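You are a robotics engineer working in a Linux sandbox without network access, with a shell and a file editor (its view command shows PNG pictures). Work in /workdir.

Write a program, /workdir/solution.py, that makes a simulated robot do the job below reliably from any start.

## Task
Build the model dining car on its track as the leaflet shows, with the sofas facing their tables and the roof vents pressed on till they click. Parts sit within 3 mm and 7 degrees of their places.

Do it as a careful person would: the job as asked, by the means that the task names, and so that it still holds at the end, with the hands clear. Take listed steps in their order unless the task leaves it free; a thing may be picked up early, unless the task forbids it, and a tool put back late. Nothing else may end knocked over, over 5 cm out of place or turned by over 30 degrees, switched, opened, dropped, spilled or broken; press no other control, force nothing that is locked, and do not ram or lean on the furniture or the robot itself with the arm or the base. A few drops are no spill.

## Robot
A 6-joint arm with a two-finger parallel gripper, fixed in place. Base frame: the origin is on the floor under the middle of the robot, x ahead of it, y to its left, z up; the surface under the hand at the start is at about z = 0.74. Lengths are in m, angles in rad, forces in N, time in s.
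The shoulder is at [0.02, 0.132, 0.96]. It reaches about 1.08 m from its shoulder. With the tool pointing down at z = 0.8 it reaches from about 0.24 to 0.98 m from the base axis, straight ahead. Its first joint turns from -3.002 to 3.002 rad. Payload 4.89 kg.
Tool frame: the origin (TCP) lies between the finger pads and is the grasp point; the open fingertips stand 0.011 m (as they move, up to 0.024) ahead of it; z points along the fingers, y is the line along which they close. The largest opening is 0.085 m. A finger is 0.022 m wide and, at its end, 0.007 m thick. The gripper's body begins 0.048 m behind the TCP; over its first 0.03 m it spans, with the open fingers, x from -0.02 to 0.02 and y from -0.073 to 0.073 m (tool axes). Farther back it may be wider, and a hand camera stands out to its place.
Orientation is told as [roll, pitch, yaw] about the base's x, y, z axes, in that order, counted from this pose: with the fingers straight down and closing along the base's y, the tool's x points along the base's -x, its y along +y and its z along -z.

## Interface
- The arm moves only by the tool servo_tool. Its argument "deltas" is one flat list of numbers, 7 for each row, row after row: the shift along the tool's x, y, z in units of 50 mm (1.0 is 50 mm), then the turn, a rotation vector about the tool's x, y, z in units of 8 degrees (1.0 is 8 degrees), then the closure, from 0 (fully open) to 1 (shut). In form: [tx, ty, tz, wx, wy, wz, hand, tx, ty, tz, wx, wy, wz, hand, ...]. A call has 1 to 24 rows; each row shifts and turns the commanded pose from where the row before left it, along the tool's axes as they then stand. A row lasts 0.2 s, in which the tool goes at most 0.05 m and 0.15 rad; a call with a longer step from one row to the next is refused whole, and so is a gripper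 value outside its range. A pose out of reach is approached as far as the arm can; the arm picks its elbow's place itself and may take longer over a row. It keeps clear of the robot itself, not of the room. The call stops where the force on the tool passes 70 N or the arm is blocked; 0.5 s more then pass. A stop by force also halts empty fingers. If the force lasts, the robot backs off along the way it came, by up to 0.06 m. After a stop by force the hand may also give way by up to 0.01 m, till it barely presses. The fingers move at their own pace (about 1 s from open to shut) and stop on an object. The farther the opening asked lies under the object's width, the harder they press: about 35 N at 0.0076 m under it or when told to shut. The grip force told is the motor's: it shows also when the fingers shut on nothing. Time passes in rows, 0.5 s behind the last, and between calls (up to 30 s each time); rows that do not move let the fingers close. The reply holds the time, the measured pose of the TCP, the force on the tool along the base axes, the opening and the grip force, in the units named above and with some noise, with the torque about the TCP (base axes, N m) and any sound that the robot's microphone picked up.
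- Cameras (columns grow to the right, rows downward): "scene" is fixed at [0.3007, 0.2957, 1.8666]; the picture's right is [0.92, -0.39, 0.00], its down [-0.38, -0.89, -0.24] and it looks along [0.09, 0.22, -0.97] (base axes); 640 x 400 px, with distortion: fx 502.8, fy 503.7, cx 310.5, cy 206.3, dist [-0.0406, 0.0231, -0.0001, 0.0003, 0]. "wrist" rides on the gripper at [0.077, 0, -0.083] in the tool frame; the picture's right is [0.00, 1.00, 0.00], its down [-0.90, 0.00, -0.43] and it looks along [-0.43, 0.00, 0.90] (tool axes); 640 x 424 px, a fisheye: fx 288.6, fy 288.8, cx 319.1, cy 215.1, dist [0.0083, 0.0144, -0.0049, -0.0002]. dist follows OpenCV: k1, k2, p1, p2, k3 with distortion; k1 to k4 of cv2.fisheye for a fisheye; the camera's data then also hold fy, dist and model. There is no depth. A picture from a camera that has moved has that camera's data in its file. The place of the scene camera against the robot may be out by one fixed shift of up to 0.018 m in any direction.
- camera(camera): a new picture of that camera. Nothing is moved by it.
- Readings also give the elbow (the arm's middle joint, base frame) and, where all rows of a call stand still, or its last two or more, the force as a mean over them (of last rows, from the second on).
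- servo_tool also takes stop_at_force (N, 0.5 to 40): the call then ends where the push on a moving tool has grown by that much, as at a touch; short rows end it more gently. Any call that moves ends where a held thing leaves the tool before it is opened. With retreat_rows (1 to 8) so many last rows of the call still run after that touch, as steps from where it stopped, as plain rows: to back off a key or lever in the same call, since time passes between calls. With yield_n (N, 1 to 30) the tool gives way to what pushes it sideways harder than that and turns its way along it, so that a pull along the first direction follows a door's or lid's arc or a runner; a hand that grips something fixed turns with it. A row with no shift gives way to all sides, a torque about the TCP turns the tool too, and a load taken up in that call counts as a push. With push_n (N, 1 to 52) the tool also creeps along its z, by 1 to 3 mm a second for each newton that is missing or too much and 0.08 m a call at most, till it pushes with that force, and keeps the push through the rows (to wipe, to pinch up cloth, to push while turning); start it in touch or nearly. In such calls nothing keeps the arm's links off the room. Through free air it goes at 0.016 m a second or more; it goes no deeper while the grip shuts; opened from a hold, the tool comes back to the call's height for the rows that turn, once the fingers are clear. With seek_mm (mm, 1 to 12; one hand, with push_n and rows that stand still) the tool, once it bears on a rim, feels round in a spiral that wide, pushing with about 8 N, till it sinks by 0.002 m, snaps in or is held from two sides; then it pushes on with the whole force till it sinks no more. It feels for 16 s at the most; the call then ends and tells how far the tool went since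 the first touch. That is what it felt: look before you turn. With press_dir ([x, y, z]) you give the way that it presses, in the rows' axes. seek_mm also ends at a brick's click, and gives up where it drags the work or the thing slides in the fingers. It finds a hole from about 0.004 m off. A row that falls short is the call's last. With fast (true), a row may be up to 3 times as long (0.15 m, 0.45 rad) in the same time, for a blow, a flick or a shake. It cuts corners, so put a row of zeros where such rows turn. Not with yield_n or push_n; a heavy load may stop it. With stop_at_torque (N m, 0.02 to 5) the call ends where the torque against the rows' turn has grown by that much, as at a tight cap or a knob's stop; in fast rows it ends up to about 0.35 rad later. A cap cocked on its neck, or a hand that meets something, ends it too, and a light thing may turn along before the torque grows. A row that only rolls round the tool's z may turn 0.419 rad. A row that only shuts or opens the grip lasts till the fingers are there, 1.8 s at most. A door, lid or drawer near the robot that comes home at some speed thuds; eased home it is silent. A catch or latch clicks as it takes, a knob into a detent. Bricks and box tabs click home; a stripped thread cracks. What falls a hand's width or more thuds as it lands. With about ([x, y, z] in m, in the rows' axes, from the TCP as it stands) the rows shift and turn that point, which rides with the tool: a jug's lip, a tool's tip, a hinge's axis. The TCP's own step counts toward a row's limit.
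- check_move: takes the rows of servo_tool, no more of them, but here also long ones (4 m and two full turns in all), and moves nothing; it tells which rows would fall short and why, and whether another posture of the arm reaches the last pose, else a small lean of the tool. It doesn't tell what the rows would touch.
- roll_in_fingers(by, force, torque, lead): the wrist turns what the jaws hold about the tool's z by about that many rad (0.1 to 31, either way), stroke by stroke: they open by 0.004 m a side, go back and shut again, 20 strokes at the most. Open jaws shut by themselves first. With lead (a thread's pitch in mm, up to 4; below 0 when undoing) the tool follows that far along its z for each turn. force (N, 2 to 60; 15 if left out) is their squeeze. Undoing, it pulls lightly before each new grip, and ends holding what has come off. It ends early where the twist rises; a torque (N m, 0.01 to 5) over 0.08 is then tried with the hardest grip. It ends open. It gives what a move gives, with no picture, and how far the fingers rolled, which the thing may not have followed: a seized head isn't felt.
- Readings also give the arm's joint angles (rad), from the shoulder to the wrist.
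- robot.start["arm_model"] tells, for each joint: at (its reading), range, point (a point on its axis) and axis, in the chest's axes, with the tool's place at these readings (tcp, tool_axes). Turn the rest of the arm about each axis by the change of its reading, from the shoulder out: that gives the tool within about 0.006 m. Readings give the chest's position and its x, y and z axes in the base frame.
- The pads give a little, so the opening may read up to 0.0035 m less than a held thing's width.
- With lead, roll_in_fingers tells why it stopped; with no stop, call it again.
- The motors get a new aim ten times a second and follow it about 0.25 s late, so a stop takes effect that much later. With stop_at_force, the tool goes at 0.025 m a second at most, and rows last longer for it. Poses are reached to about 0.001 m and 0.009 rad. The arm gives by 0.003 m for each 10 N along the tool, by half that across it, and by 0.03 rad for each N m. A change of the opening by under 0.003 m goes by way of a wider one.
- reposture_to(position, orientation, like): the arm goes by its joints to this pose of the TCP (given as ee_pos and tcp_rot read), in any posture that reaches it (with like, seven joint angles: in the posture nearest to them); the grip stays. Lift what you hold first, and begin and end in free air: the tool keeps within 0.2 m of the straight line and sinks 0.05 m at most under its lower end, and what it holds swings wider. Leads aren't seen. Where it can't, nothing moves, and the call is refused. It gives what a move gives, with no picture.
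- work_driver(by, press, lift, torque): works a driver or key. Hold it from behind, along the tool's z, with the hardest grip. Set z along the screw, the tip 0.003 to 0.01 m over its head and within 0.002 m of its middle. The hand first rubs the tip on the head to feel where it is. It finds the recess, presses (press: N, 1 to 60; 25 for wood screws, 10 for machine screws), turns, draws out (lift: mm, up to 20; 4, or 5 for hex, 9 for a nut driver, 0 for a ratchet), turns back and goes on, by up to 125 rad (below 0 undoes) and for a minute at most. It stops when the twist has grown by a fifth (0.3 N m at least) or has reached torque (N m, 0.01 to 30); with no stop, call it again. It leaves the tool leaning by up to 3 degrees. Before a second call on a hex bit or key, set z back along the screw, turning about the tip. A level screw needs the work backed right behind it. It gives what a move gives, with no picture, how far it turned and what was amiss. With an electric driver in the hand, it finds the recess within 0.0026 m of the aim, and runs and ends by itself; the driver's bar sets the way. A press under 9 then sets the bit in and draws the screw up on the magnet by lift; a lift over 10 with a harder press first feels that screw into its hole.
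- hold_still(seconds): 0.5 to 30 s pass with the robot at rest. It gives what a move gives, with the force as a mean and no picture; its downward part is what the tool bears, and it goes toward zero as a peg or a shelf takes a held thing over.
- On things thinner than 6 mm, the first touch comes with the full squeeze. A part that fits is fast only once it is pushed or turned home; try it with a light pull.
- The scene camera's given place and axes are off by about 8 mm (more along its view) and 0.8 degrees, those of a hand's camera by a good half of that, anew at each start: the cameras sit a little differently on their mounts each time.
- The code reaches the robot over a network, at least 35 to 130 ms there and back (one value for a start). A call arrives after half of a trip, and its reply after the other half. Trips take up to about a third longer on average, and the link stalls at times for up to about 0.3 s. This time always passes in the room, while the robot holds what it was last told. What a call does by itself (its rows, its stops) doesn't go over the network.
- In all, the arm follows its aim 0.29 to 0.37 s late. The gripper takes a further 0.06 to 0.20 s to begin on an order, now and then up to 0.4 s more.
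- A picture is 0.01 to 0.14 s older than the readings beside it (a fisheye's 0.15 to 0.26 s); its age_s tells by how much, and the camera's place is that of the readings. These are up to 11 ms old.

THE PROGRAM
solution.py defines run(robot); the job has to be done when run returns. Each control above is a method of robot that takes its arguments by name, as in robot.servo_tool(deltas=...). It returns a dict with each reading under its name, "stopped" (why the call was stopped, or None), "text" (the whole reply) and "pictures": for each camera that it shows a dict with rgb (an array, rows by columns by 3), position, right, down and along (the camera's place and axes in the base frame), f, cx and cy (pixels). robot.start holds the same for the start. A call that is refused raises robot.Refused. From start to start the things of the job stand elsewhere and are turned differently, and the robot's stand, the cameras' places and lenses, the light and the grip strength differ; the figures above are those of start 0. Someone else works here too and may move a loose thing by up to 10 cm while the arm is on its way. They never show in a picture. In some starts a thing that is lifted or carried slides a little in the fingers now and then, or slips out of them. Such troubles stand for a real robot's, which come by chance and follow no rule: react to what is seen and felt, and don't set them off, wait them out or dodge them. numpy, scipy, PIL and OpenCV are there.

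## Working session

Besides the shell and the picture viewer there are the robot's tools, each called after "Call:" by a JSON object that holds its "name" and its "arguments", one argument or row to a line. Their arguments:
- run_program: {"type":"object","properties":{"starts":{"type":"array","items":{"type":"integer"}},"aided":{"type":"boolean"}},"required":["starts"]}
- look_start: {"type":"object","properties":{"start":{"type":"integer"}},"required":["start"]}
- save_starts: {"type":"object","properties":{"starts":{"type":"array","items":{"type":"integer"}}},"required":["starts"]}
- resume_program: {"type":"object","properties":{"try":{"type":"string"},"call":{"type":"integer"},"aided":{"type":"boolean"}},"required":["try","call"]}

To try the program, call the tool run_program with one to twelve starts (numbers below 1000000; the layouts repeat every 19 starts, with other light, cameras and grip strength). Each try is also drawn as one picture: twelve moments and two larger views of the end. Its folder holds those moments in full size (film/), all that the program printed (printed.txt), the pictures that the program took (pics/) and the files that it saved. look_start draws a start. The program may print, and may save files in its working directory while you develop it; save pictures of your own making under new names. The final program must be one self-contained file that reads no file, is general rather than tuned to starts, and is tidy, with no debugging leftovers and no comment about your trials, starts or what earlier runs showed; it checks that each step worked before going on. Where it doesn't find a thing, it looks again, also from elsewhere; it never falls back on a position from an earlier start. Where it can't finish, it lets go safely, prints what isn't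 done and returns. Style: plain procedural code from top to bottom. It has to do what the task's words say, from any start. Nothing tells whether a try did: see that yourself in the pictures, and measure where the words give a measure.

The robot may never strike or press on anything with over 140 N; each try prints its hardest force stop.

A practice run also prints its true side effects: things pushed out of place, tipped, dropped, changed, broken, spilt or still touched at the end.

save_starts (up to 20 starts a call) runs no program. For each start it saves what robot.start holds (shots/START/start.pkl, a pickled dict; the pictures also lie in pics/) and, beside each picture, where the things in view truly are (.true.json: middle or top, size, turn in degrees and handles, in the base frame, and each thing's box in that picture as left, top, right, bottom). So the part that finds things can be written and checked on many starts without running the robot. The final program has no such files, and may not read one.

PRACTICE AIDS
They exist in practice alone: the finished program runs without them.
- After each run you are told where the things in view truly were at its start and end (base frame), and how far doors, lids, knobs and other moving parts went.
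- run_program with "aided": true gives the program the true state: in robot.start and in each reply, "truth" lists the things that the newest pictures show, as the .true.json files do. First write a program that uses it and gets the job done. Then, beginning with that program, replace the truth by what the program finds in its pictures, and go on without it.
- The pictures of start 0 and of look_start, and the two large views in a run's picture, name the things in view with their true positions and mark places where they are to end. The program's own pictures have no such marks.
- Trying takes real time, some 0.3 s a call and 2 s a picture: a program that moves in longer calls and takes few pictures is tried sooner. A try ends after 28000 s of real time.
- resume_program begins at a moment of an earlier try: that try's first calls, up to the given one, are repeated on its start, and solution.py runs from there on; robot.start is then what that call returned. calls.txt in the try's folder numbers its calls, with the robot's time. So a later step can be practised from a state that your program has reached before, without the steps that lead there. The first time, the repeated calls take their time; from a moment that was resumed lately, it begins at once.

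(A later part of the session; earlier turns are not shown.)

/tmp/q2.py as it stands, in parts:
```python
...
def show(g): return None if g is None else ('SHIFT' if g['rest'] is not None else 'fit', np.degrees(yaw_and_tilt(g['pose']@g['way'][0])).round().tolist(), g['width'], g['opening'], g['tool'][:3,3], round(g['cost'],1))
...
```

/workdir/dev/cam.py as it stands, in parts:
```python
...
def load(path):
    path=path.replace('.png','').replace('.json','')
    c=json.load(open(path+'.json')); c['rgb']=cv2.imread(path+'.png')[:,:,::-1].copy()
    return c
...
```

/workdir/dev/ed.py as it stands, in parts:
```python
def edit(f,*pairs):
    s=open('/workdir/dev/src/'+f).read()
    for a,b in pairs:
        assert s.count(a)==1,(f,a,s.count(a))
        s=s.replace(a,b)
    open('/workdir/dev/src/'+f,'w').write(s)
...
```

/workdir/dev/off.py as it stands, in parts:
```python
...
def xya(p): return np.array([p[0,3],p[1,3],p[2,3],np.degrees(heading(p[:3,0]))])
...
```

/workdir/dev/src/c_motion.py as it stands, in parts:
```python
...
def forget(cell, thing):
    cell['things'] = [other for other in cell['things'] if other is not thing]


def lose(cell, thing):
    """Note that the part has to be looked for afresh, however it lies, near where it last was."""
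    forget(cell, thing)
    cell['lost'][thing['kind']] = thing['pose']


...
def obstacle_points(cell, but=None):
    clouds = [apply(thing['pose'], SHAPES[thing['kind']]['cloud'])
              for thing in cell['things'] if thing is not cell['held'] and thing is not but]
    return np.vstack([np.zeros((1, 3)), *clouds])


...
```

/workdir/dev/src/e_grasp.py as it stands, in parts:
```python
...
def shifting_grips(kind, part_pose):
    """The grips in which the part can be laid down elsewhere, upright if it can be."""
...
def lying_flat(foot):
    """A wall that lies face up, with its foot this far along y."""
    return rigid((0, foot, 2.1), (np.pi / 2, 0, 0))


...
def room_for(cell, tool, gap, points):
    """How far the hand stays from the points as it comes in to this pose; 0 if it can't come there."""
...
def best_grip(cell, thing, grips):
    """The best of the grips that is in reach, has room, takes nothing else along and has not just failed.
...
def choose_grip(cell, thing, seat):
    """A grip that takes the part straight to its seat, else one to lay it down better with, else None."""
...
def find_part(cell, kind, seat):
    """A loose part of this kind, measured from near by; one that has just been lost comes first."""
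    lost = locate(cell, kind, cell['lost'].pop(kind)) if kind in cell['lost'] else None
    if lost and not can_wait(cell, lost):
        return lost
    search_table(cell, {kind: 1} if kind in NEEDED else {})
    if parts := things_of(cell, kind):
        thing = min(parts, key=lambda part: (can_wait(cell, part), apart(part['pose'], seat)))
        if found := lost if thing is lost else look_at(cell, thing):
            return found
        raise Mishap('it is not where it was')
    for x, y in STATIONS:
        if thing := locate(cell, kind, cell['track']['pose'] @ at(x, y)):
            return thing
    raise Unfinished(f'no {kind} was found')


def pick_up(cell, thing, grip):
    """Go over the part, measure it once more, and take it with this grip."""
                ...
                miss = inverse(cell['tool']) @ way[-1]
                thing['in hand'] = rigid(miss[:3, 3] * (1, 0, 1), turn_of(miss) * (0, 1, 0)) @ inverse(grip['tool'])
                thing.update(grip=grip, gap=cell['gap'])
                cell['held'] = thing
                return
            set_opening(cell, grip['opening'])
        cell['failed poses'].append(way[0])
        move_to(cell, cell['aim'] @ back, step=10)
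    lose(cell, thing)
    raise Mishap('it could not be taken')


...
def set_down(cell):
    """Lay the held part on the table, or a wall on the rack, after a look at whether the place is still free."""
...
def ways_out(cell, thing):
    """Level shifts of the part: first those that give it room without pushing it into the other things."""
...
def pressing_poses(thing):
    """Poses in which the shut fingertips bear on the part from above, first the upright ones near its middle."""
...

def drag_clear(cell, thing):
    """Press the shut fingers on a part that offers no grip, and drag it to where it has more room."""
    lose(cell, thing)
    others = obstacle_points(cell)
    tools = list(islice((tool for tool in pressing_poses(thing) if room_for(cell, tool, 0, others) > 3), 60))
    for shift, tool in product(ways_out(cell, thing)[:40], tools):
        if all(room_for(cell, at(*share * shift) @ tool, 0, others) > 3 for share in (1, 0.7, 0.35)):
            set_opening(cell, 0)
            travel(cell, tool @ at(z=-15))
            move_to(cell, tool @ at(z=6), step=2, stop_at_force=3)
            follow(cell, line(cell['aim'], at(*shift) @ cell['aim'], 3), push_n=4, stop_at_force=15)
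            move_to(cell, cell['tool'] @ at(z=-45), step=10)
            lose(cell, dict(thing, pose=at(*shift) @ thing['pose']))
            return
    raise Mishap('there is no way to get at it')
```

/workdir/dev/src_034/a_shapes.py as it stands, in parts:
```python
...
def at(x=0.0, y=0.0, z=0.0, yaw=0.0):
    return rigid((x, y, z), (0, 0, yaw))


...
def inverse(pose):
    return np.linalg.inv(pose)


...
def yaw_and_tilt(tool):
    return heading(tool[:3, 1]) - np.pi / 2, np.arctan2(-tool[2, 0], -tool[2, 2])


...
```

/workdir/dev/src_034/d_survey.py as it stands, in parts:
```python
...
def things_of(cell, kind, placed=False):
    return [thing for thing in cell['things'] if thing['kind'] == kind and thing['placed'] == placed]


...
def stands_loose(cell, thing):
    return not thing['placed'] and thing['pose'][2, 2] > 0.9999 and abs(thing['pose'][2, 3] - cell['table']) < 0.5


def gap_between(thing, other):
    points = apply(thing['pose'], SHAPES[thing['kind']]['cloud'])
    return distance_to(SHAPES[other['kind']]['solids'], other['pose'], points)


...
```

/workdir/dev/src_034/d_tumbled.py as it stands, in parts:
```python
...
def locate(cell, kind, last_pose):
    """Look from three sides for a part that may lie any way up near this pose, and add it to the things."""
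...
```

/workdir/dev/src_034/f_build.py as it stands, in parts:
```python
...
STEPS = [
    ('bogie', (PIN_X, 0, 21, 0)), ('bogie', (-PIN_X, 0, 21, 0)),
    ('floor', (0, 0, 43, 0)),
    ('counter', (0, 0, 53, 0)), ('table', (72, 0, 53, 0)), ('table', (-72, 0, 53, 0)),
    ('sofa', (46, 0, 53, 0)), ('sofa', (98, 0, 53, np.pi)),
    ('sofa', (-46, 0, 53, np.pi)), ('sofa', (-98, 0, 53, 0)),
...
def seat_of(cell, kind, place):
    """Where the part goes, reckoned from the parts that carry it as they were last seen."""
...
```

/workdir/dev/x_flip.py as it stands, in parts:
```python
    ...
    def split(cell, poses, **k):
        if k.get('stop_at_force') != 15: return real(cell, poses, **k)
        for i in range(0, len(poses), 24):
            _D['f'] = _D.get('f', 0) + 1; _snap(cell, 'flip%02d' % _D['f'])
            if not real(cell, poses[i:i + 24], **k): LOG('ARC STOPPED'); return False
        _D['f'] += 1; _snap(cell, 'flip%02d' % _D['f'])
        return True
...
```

Call:
{"name": "run_program", "arguments": {
  "starts": [1000,1001,1002,1003,1004,1005,1006,1007,1008,1009,1010,1011]
}}

```text
start 1000: the program ran to its end; ended at 1063 s after 482 calls; force stops 0; side effects: none; picture: runs/035_start1000/film.png
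truly, at the start (base frame, m): bogie middle [0.179, 0.637, 0.755], turned -41.0 degrees; bogie middle [0.488, 0.336, 0.755], turned -126.0 degrees; carriage floor middle [0.354, 0.51, 0.781], turned -50.0 degrees; model sofa middle [0.288, 0.759, 0.754], turned 34.0 degrees; model sofa middle [0.19, 0.731, 0.754], turned -173.0 degrees; model sofa middle [0.333, 0.433, 0.754], turned 50.0 degrees; model sofa middle [0.701, 0.396, 0.754], turned 126.0 degrees; model table middle [0.184, 0.831, 0.75], turned -9.0 degrees; model table middle [0.499, 0.882, 0.75], turned 33.0 degrees; model counter middle [0.228, 0.504, 0.759], turned 76.0 degrees; carriage end middle [0.62, 0.396, 0.765], turned -26.0 degrees; carriage end middle [0.738, 0.226, 0.765], turned -165.0 degrees; window wall middle [0.286, 0.849, 0.771], turned -45.0 degrees; window wall middle [0.322, 0.884, 0.771], turned -45.0 degrees; carriage roof middle [0.601, 0.595, 0.748], turned 139.0 degrees; roof vent middle [0.601, 0.266, 0.747], turned 31.0 degrees
truly, at the end (base frame, m): carriage floor middle [0.435, 0.577, 0.824], turned -45.0 degrees; carriage end middle [0.336, 0.676, 0.818], turned 136.0 degrees; carriage roof middle [0.434, 0.578, 0.85], turned 135.0 degrees; roof vent middle [0.337, 0.674, 0.866], turned -15.0 degrees; roof vent middle [0.532, 0.481, 0.866], turned 122.0 degrees; track plinth middle [0.435, 0.576, 0.756], turned -45.0 degrees; slotted rack middle [0.304, 0.867, 0.75], turned -45.0 degrees; leaflet middle [0.735, 0.737, 0.873], turned -48.0 degrees
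The dining car is built.

start 1001: the program ran to its end; ended at 1058 s after 434 calls; force stops 0; side effects: none; picture: runs/035_start1001/film.png
truly, at the start (base frame, m): bogie middle [0.263, 0.636, 0.755], turned 112.0 degrees; bogie middle [0.785, 0.241, 0.755], turned 92.0 degrees; carriage floor middle [0.412, 0.435, 0.781], turned -45.0 degrees; model sofa middle [0.311, 0.43, 0.754], turned 11.0 degrees; model sofa middle [0.136, 0.728, 0.754], turned 80.0 degrees; model sofa middle [0.575, 0.213, 0.754], turned 112.0 degrees; model sofa middle [0.4, 0.35, 0.754], turned 35.0 degrees; model table middle [0.304, 0.709, 0.75], turned 108.0 degrees; model table middle [0.208, 0.548, 0.75], turned -154.0 degrees; model counter middle [0.168, 0.62, 0.759], turned 156.0 degrees; carriage end middle [0.826, 0.381, 0.765], turned -82.0 degrees; carriage end middle [0.702, 0.359, 0.765], turned -19.0 degrees; window wall middle [0.322, 0.799, 0.771], turned -47.0 degrees; window wall middle [0.359, 0.833, 0.771], turned -47.0 degrees; carriage roof middle [0.593, 0.577, 0.748], turned -42.0 degrees; roof vent middle [0.685, 0.232, 0.747], turned 31.0 degrees
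truly, at the end (base frame, m): carriage floor middle [0.505, 0.505, 0.824], turned -45.0 degrees; carriage end middle [0.406, 0.603, 0.818], turned 135.0 degrees; carriage end middle [0.604, 0.407, 0.818], turned -45.0 degrees; window wall middle [0.489, 0.489, 0.818], turned -45.0 degrees; carriage roof middle [0.506, 0.505, 0.85], turned -45.0 degrees; roof vent middle [0.408, 0.602, 0.866], turned -15.0 degrees; roof vent middle [0.603, 0.408, 0.866], turned 164.0 degrees; track plinth middle [0.506, 0.506, 0.756], turned -45.0 degrees; leaflet middle [0.634, 0.769, 0.873], turned -46.0 degrees; slotted rack middle [0.341, 0.816, 0.75], turned -47.0 degrees
The counter: it slipped out of the fingers.
The table: it slipped out of the fingers.
The dining car is built.

start 1002: the program ran to its end; ended at 1113 s after 509 calls; force stops 0; side effects: none; picture: runs/035_start1002/film.png
truly, at the start (base frame, m): bogie middle [0.165, 0.542, 0.755], turned -5.0 degrees; bogie middle [0.64, 0.163, 0.755], turned -31.0 degrees; carriage floor middle [0.368, 0.359, 0.781], turned -46.0 degrees; model sofa middle [0.244, 0.578, 0.754], turned -70.0 degrees; model sofa middle [0.065, 0.59, 0.754], turned -92.0 degrees; model sofa middle [0.794, 0.228, 0.754], turned -125.0 degrees; model sofa middle [0.372, 0.222, 0.754], turned 50.0 degrees; model table middle [0.171, 0.702, 0.75], turned -34.0 degrees; model table middle [0.386, 0.625, 0.75], turned 176.0 degrees; model counter middle [0.45, 0.765, 0.759], turned 85.0 degrees; carriage end middle [0.613, 0.297, 0.765], turned 153.0 degrees; carriage end middle [0.585, 0.048, 0.765], turned -5.0 degrees; window wall middle [0.24, 0.743, 0.771], turned -45.0 degrees; window wall middle [0.275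, 0.778, 0.771], turned -45.0 degrees; carriage roof middle [0.555, 0.484, 0.748], turned -45.0 degrees; roof vent middle [0.557, 0.171, 0.747], turned -171.0 degrees
truly, at the end (base frame, m): bogie middle [0.515, 0.356, 0.776], turned 135.0 degrees; carriage floor middle [0.435, 0.434, 0.824], turned -45.0 degrees; carriage end middle [0.534, 0.336, 0.818], turned -44.0 degrees; carriage end middle [0.336, 0.533, 0.818], turned 136.0 degrees; window wall middle [0.419, 0.417, 0.818], turned -45.0 degrees; carriage roof middle [0.434, 0.434, 0.85], turned -45.0 degrees; roof vent middle [0.533, 0.337, 0.866], turned -38.0 degrees; roof vent middle [0.337, 0.531, 0.866], turned -162.0 degrees; track plinth middle [0.435, 0.435, 0.756], turned -45.0 degrees; slotted rack middle [0.257, 0.76, 0.75], turned -45.0 degrees; leaflet middle [0.685, 0.626, 0.873], turned -30.0 degrees
The dining car is built.

start 1003: the program ran to its end; ended at 1161 s after 498 calls; force stops 0; side effects: none; picture: runs/035_start1003/film.png
truly, at the start (base frame, m): bogie middle [0.23, 0.574, 0.755], turned -25.0 degrees; bogie middle [0.89, 0.394, 0.755], turned -156.0 degrees; carriage floor middle [0.426, 0.398, 0.781], turned 120.0 degrees; model sofa middle [0.21, 0.728, 0.754], turned 111.0 degrees; model sofa middle [0.481, 0.946, 0.754], turned -75.0 degrees; model sofa middle [0.692, 0.236, 0.754], turned -55.0 degrees; model sofa middle [0.678, 0.085, 0.754], turned 174.0 degrees; model table middle [0.469, 0.725, 0.75], turned -152.0 degrees; model table middle [0.294, 0.635, 0.75], turned -112.0 degrees; model counter middle [0.331, 0.675, 0.759], turned 60.0 degrees; carriage end middle [0.572, 0.209, 0.765], turned -145.0 degrees; carriage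 end middle [0.744, 0.298, 0.765], turned -61.0 degrees; window wall middle [0.3, 0.81, 0.771], turned -37.0 degrees; window wall middle [0.33, 0.85, 0.771], turned -37.0 degrees; carriage roof middle [0.65, 0.558, 0.748], turned -45.0 degrees; roof vent middle [0.678, 0.365, 0.747], turned 92.0 degrees
truly, at the end (base frame, m): bogie middle [0.426, 0.584, 0.776], turned -45.0 degrees; bogie middle [0.585, 0.426, 0.776], turned -45.0 degrees; carriage floor middle [0.506, 0.505, 0.824], turned 135.0 degrees; model sofa middle [0.436, 0.573, 0.807], turned 135.0 degrees; model sofa middle [0.538, 0.473, 0.807], turned 135.0 degrees; model table middle [0.455, 0.555, 0.803], turned 135.0 degrees; model table middle [0.557, 0.455, 0.803], turned -45.0 degrees; model counter middle [0.506, 0.505, 0.812], turned -45.0 degrees; carriage end middle [0.407, 0.603, 0.818], turned 135.0 degrees; carriage end middle [0.606, 0.407, 0.818], turned -45.0 degrees; window wall middle [0.49, 0.488, 0.818], turned -44.0 degrees; carriage roof middle [0.505, 0.505, 0.85], turned -45.0 degrees; roof vent middle [0.408, 0.602, 0.866], turned -76.0 degrees; roof vent middle [0.604, 0.409, 0.866], turned -63.0 degrees; track plinth middle [0.506, 0.506, 0.756], turned -45.0 degrees; leaflet middle [0.693, 0.778, 0.873], turned -47.0 degrees
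The dining car is built.

start 1004: the program ran to its end; ended at 1268 s after 566 calls; force stops 0; side effects: none; picture: runs/035_start1004/film.png
truly, at the start (base frame, m): bogie middle [0.504, 0.443, 0.755], turned -97.0 degrees; bogie middle [0.444, -0.228, 0.755], turned -114.0 degrees; carriage floor middle [0.459, 0.08, 0.781], turned -85.0 degrees; model sofa middle [0.506, 0.347, 0.754], turned 115.0 degrees; model sofa middle [0.39, 0.27, 0.754], turned -40.0 degrees; model sofa middle [0.572, -0.309, 0.754], turned -51.0 degrees; model sofa middle [0.428, -0.134, 0.754], turned 70.0 degrees; model table middle [0.447, 0.355, 0.75], turned -164.0 degrees; model table middle [0.38, 0.075, 0.75], turned -127.0 degrees; model counter middle [0.437, 0.537, 0.759], turned -1.0 degrees; carriage end middle [0.483, -0.322, 0.765], turned 25.0 degrees; carriage end middle [0.635, -0.222, 0.765], turned -174.0 degrees; window wall middle [0.659, 0.395, 0.771], turned -86.0 degrees; window wall middle [0.709, 0.398, 0.771], turned -86.0 degrees; carriage roof middle [0.659, 0.057, 0.748], turned -91.0 degrees; roof vent middle [0.697, -0.139, 0.747], turned 70.0 degrees
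truly, at the end (base frame, m): carriage floor middle [0.564, 0.101, 0.824], turned -90.0 degrees; carriage end middle [0.565, 0.241, 0.818], turned 90.0 degrees; window wall middle [0.541, 0.102, 0.818], turned -90.0 degrees; carriage roof middle [0.563, 0.101, 0.85], turned -90.0 degrees; roof vent middle [0.564, 0.239, 0.866], turned 9.0 degrees; roof vent middle [0.564, -0.036, 0.866], turned -87.0 degrees; track plinth middle [0.565, 0.1, 0.756], turned -90.0 degrees; slotted rack middle [0.684, 0.397, 0.75], turned -86.0 degrees; leaflet middle [0.894, 0.1, 0.873], turned -96.0 degrees
The counter: it could not be taken.
The dining car is built.

start 1005: the program ran to its end; ended at 1397 s after 572 calls; force stops 0; side effects: none; picture: runs/035_start1005/film.png
truly, at the start (base frame, m): bogie middle [0.568, 0.527, 0.755], turned 59.0 degrees; bogie middle [0.686, -0.299, 0.755], turned -135.0 degrees; carriage floor middle [0.532, 0.129, 0.781], turned -88.0 degrees; model sofa middle [0.536, 0.655, 0.754], turned 12.0 degrees; model sofa middle [0.576, 0.433, 0.754], turned 126.0 degrees; model sofa middle [0.499, -0.068, 0.754], turned 15.0 degrees; model sofa middle [0.69, -0.086, 0.754], turned -99.0 degrees; model table middle [0.536, 0.368, 0.75], turned -175.0 degrees; model table middle [0.48, 0.54, 0.75], turned -42.0 degrees; model counter middle [0.475, 0.328, 0.759], turned -125.0 degrees; carriage end middle [0.778, -0.14, 0.765], turned -99.0 degrees; carriage end middle [0.508, -0.298, 0.765], turned -21.0 degrees; window wall middle [0.693, 0.523, 0.771], turned -98.0 degrees; window wall middle [0.742, 0.516, 0.771], turned -98.0 degrees; carriage roof middle [0.8, 0.167, 0.748], turned -97.0 degrees; roof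 vent middle [0.796, -0.022, 0.747], turned 49.0 degrees
truly, at the end (base frame, m): carriage floor middle [0.665, 0.151, 0.824], turned -90.0 degrees; carriage end middle [0.665, 0.29, 0.818], turned 90.0 degrees; carriage end middle [0.665, 0.011, 0.818], turned -90.0 degrees; window wall middle [0.642, 0.149, 0.818], turned -90.0 degrees; carriage roof middle [0.666, 0.151, 0.85], turned -90.0 degrees; roof vent middle [0.665, 0.288, 0.866], turned 19.0 degrees; roof vent middle [0.665, 0.013, 0.866], turned -134.0 degrees; track plinth middle [0.665, 0.15, 0.756], turned -90.0 degrees; leaflet middle [0.988, 0.242, 0.873], turned -89.0 degrees
The bogie: it slipped out of the fingers.
The table: it slipped out of the fingers.
The end: it slipped out of the fingers.
The dining car is built.

start 1006: the program ran to its end; ended at 1180 s after 486 calls; force stops 0; side effects: none; picture: runs/035_start1006/film.png
truly, at the start (base frame, m): bogie middle [0.215, 0.69, 0.755], turned 68.0 degrees; bogie middle [0.542, 0.301, 0.755], turned 79.0 degrees; carriage floor middle [0.356, 0.452, 0.781], turned 133.0 degrees; model sofa middle [0.139, 0.967, 0.754], turned -47.0 degrees; model sofa middle [0.077, 0.768, 0.754], turned 71.0 degrees; model sofa middle [0.488, 0.197, 0.754], turned 93.0 degrees; model sofa middle [0.396, 0.294, 0.754], turned -128.0 degrees; model table middle [0.125, 0.817, 0.75], turned -96.0 degrees; model table middle [0.145, 0.652, 0.75], turned 150.0 degrees; model counter middle [0.121, 0.574, 0.759], turned -141.0 degrees; carriage end middle [0.624, 0.442, 0.765], turned -180.0 degrees; carriage end middle [0.68, 0.127, 0.765], turned -146.0 degrees; window wall middle [0.26, 0.829, 0.771], turned -44.0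 degrees; window wall middle [0.295, 0.865, 0.771], turned -44.0 degrees; carriage roof middle [0.567, 0.622, 0.748], turned -46.0 degrees; roof vent middle [0.709, 0.416, 0.747], turned -105.0 degrees
truly, at the end (base frame, m): carriage floor middle [0.399, 0.54, 0.824], turned 135.0 degrees; carriage end middle [0.497, 0.442, 0.818], turned -45.0 degrees; carriage end middle [0.3, 0.638, 0.818], turned 135.0 degrees; window wall middle [0.382, 0.523, 0.818], turned -45.0 degrees; carriage roof middle [0.399, 0.54, 0.85], turned -45.0 degrees; roof vent middle [0.302, 0.638, 0.866], turned 180.0 degrees; roof vent middle [0.496, 0.443, 0.866], turned 67.0 degrees; track plinth middle [0.399, 0.541, 0.756], turned -45.0 degrees; slotted rack middle [0.278, 0.847, 0.75], turned -44.0 degrees; leaflet middle [0.591, 0.826, 0.873], turned -42.0 degrees
The counter: it slipped out of the fingers.
The sofa: it could not be taken.
The dining car is built.

start 1007: the program ran to its end; ended at 1426 s after 623 calls; force stops 0; side effects: none; picture: runs/035_start1007/film.png
truly, at the start (base frame, m): bogie middle [0.188, 0.695, 0.755], turned 7.0 degrees; bogie middle [0.856, 0.302, 0.755], turned -71.0 degrees; carriage floor middle [0.405, 0.365, 0.781], turned 146.0 degrees; model sofa middle [0.309, 0.634, 0.754], turned -124.0 degrees; model sofa middle [0.286, 0.58, 0.754], turned 147.0 degrees; model sofa middle [0.622, 0.254, 0.754], turned -11.0 degrees; model sofa middle [0.657, 0.317, 0.754], turned 159.0 degrees; model table middle [0.378, 0.847, 0.75], turned -158.0 degrees; model table middle [0.251, 0.534, 0.75], turned 142.0 degrees; model counter middle [0.065, 0.66, 0.759], turned 31.0 degrees; carriage end middle [0.598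, 0.154, 0.765], turned 78.0 degrees; carriage end middle [0.7, 0.21, 0.765], turned 175.0 degrees; window wall middle [0.304, 0.757, 0.771], turned -45.0 degrees; window wall middle [0.339, 0.792, 0.771], turned -45.0 degrees; carriage roof middle [0.559, 0.544, 0.748], turned -44.0 degrees; roof vent middle [0.673, 0.536, 0.747], turned -158.0 degrees
truly, at the end (base frame, m): carriage floor middle [0.47, 0.47, 0.824], turned 135.0 degrees; carriage end middle [0.371, 0.569, 0.818], turned 135.0 degrees; carriage end middle [0.569, 0.372, 0.818], turned -44.0 degrees; carriage roof middle [0.469, 0.47, 0.85], turned -45.0 degrees; roof vent middle [0.567, 0.373, 0.866], turned -2.0 degrees; roof vent middle [0.372, 0.567, 0.866], turned 176.0 degrees; track plinth middle [0.47, 0.47, 0.756], turned -45.0 degrees; slotted rack middle [0.322, 0.774, 0.75], turned -45.0 degrees; leaflet middle [0.659, 0.759, 0.873], turned -39.0 degrees
The end: it slipped out of the fingers.
The roof: it slipped out of the fingers.
The vent: it would not go in.
The dining car is built.

start 1008: the program ran to its end; ended at 2043 s after 732 calls; force stops 0; side effects: none; picture: runs/035_start1008/film.png
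truly, at the start (base frame, m): bogie middle [0.503, 0.559, 0.755], turned 48.0 degrees; bogie middle [0.481, -0.216, 0.755], turned 72.0 degrees; carriage floor middle [0.466, 0.073, 0.781], turned -85.0 degrees; model sofa middle [0.508, 0.472, 0.754], turned -134.0 degrees; model sofa middle [0.577, 0.459, 0.754], turned 107.0 degrees; model sofa middle [0.691, -0.256, 0.754], turned 168.0 degrees; model sofa middle [0.551, -0.28, 0.754], turned -44.0 degrees; model table middle [0.523, 0.281, 0.75], turned -135.0 degrees; model table middle [0.453, 0.358, 0.75], turned 13.0 degrees; model counter middle [0.548, 0.408, 0.759], turned 175.0 degrees; carriage end middle [0.613, -0.408, 0.765], turned -69.0 degrees; carriage end middle [0.584, -0.2, 0.765], turned -60.0 degrees; window wall middle [0.727, 0.423, 0.771], turned -95.0 degrees; window wall middle [0.777, 0.418, 0.771], turned -95.0 degrees; carriage roof middle [0.754, 0.05, 0.748], turned -95.0 degrees; roof vent middle [0.613, -0.264, 0.747], turned -11.0 degrees
truly, at the end (base frame, m): carriage floor middle [0.614, 0.101, 0.824], turned -90.0 degrees; model sofa middle [0.615, 0.199, 0.807], turned 89.0 degrees; model sofa middle [0.615, 0.148, 0.807], turned -91.0 degrees; model sofa middle [0.614, 0.056, 0.807], turned 89.0 degrees; model sofa middle [0.614, 0.003, 0.807], turned -90.0 degrees; model table middle [0.614, 0.029, 0.803], turned -90.0 degrees; model table middle [0.614, 0.173, 0.803], turned -91.0 degrees; model counter middle [0.615, 0.101, 0.812], turned 90.0 degrees; carriage end middle [0.615, 0.241, 0.818], turned 90.0 degrees; carriage end middle [0.613, -0.038, 0.818], turned -90.0 degrees; window wall middle [0.59, 0.102, 0.818], turned -90.0 degrees; window wall middle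 [0.692, 0.114, 0.742], turned -91.0 degrees; carriage roof middle [0.754, 0.05, 0.748], turned -95.0 degrees; roof vent middle [0.613, -0.264, 0.747], turned -11.0 degrees; roof vent middle [0.524, -0.357, 0.747], turned -152.0 degrees; track plinth middle [0.615, 0.1, 0.756], turned -90.0 degrees
The sofa: it slipped out of the fingers.
The wall: it slipped out of the fingers.
Not finished: the wall could not be put in its place. Not in place: wall, roof, vent, vent

start 1009: the program ran to its end; ended at 1113 s after 506 calls; force stops 0; side effects: none; picture: runs/035_start1009/film.png
truly, at the start (base frame, m): bogie middle [0.165, 0.49, 0.755], turned -39.0 degrees; bogie middle [0.614, 0.292, 0.755], turned 72.0 degrees; carriage floor middle [0.324, 0.359, 0.781], turned -45.0 degrees; model sofa middle [0.269, 0.597, 0.754], turned -166.0 degrees; model sofa middle [0.124, 0.817, 0.754], turned -69.0 degrees; model sofa middle [0.672, -0.03, 0.754], turned -12.0 degrees; model sofa middle [0.602, 0.145, 0.754], turned 23.0 degrees; model table middle [0.484, 0.705, 0.75], turned -96.0 degrees; model table middle [0.074, 0.574, 0.75], turned -9.0 degrees; model counter middle [0.181, 0.566, 0.759], turned -176.0 degrees; carriage end middle [0.672, 0.225, 0.765], turned 52.0 degrees; carriage end middle [0.49, 0.163, 0.765], turned 73.0 degrees; window wall middle [0.277, 0.721, 0.771], turned -43.0 degrees; window wall middle [0.311, 0.758, 0.771], turned -43.0 degrees; carriage roof middle [0.525, 0.527, 0.748], turned -33.0 degrees; roof vent middle [0.643, 0.377, 0.747], turned 78.0 degrees
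truly, at the end (base frame, m): bogie middle [0.356, 0.514, 0.776], turned -45.0 degrees; bogie middle [0.515, 0.356, 0.776], turned 135.0 degrees; carriage floor middle [0.435, 0.435, 0.824], turned -45.0 degrees; model sofa middle [0.403, 0.467, 0.807], turned -45.0 degrees; model sofa middle [0.506, 0.366, 0.807], turned -45.0 degrees; model sofa middle [0.468, 0.403, 0.807], turned 135.0 degrees; model table middle [0.384, 0.486, 0.803], turned 135.0 degrees; model table middle [0.487, 0.384, 0.803], turned -45.0 degrees; model counter middle [0.436, 0.435, 0.812], turned 135.0 degrees; carriage end middle [0.535, 0.337, 0.818], turned -44.0 degrees; carriage end middle [0.336, 0.533, 0.818], turned 136.0 degrees; window wall middle [0.419, 0.418, 0.818], turned -45.0 degrees; carriage roof middle [0.436, 0.435, 0.85], turned -45.0 degrees; roof vent middle [0.338, 0.531, 0.866], turned 64.0 degrees; roof vent middle [0.533, 0.338, 0.866], turned -167.0 degrees; track plinth middle [0.435, 0.435, 0.756], turned -45.0 degrees
The sofa: it slipped out of the fingers.
The dining car is built.

start 1010: the program ran to its end; ended at 1205 s after 482 calls; force stops 0; side effects: none; picture: runs/035_start1010/film.png
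truly, at the start (base frame, m): bogie middle [0.603, 0.471, 0.755], turned 18.0 degrees; bogie middle [0.523, -0.096, 0.755], turned -34.0 degrees; carriage floor middle [0.555, 0.14, 0.781], turned -96.0 degrees; model sofa middle [0.494, 0.484, 0.754], turned -31.0 degrees; model sofa middle [0.658, 0.629, 0.754], turned -92.0 degrees; model sofa middle [0.537, -0.304, 0.754], turned 85.0 degrees; model sofa middle [0.495, -0.23, 0.754], turned -104.0 degrees; model table middle [0.704, 0.411, 0.75], turned -143.0 degrees; model table middle [0.505, 0.614, 0.75], turned 87.0 degrees; model counter middle [0.576, 0.622, 0.759], turned -84.0 degrees; carriage end middle [0.554, -0.2, 0.765], turned -17.0 degrees; carriage end middle [0.711, -0.142, 0.765], turned 7.0 degrees; window wall middle [0.788, 0.433, 0.771], turned -90.0 degrees; window wall middle [0.838, 0.433, 0.771], turned -90.0 degrees; carriage roof middle [0.759, 0.091, 0.748], turned -89.0 degrees; roof vent middle [0.666, -0.243, 0.747], turned 128.0 degrees
truly, at the end (base frame, m): carriage floor middle [0.665, 0.149, 0.824], turned -90.0 degrees; carriage end middle [0.665, 0.289, 0.818], turned 90.0 degrees; carriage end middle [0.665, 0.01, 0.818], turned -90.0 degrees; window wall middle [0.642, 0.15, 0.818], turned -90.0 degrees; carriage roof middle [0.665, 0.149, 0.85], turned -90.0 degrees; roof vent middle [0.665, 0.286, 0.866], turned 65.0 degrees; roof vent middle [0.665, 0.011, 0.866], turned 12.0 degrees; track plinth middle [0.665, 0.15, 0.756], turned -90.0 degrees; slotted rack middle [0.813, 0.433, 0.75], turned -90.0 degrees; leaflet middle [0.937, 0.056, 0.873], turned -92.0 degrees
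The table: it could not be taken.
The dining car is built.

start 1011: the program ran to its end; ended at 1086 s after 473 calls; force stops 0; side effects: none; picture: runs/035_start1011/film.png
truly, at the start (base frame, m): bogie middle [0.144, 0.542, 0.755], turned -69.0 degrees; bogie middle [0.592, 0.321, 0.755], turned 78.0 degrees; carriage floor middle [0.299, 0.504, 0.781], turned -44.0 degrees; model sofa middle [0.245, 0.713, 0.754], turned 80.0 degrees; model sofa middle [0.071, 0.779, 0.754], turned -179.0 degrees; model sofa middle [0.864, 0.358, 0.754], turned 123.0 degrees; model sofa middle [0.775, 0.151, 0.754], turned 14.0 degrees; model table middle [0.104, 0.703, 0.75], turned -83.0 degrees; model table middle [0.253, 0.436, 0.75], turned 49.0 degrees; model counter middle [0.187, 0.679, 0.759], turned -160.0 degrees; carriage end middle [0.755, 0.374, 0.765], turned 91.0 degrees; carriage end middle [0.624, 0.166, 0.765], turned 79.0 degrees; window wall middle [0.289, 0.803, 0.771], turned -42.0 degrees; window wall middle [0.322, 0.84, 0.771], turned -42.0 degrees; carriage roof middle [0.57, 0.552, 0.748], turned -31.0 degrees; roof vent middle [0.441, 0.25, 0.747], turned -61.0 degrees
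truly, at the end (base frame, m): carriage floor middle [0.436, 0.505, 0.824], turned -45.0 degrees; carriage end middle [0.338, 0.604, 0.818], turned 135.0 degrees; carriage end middle [0.535, 0.407, 0.818], turned -46.0 degrees; window wall middle [0.421, 0.489, 0.818], turned -45.0 degrees; carriage roof middle [0.436, 0.506, 0.85], turned -45.0 degrees; roof vent middle [0.339, 0.603, 0.866], turned -106.0 degrees; roof vent middle [0.534, 0.408, 0.866], turned -153.0 degrees; track plinth middle [0.435, 0.506, 0.756], turned -45.0 degrees; leaflet middle [0.668, 0.754, 0.873], turned -42.0 degrees
The bogie: it could not be taken.
The table: it slipped out of the fingers.
The dining car is built.
```

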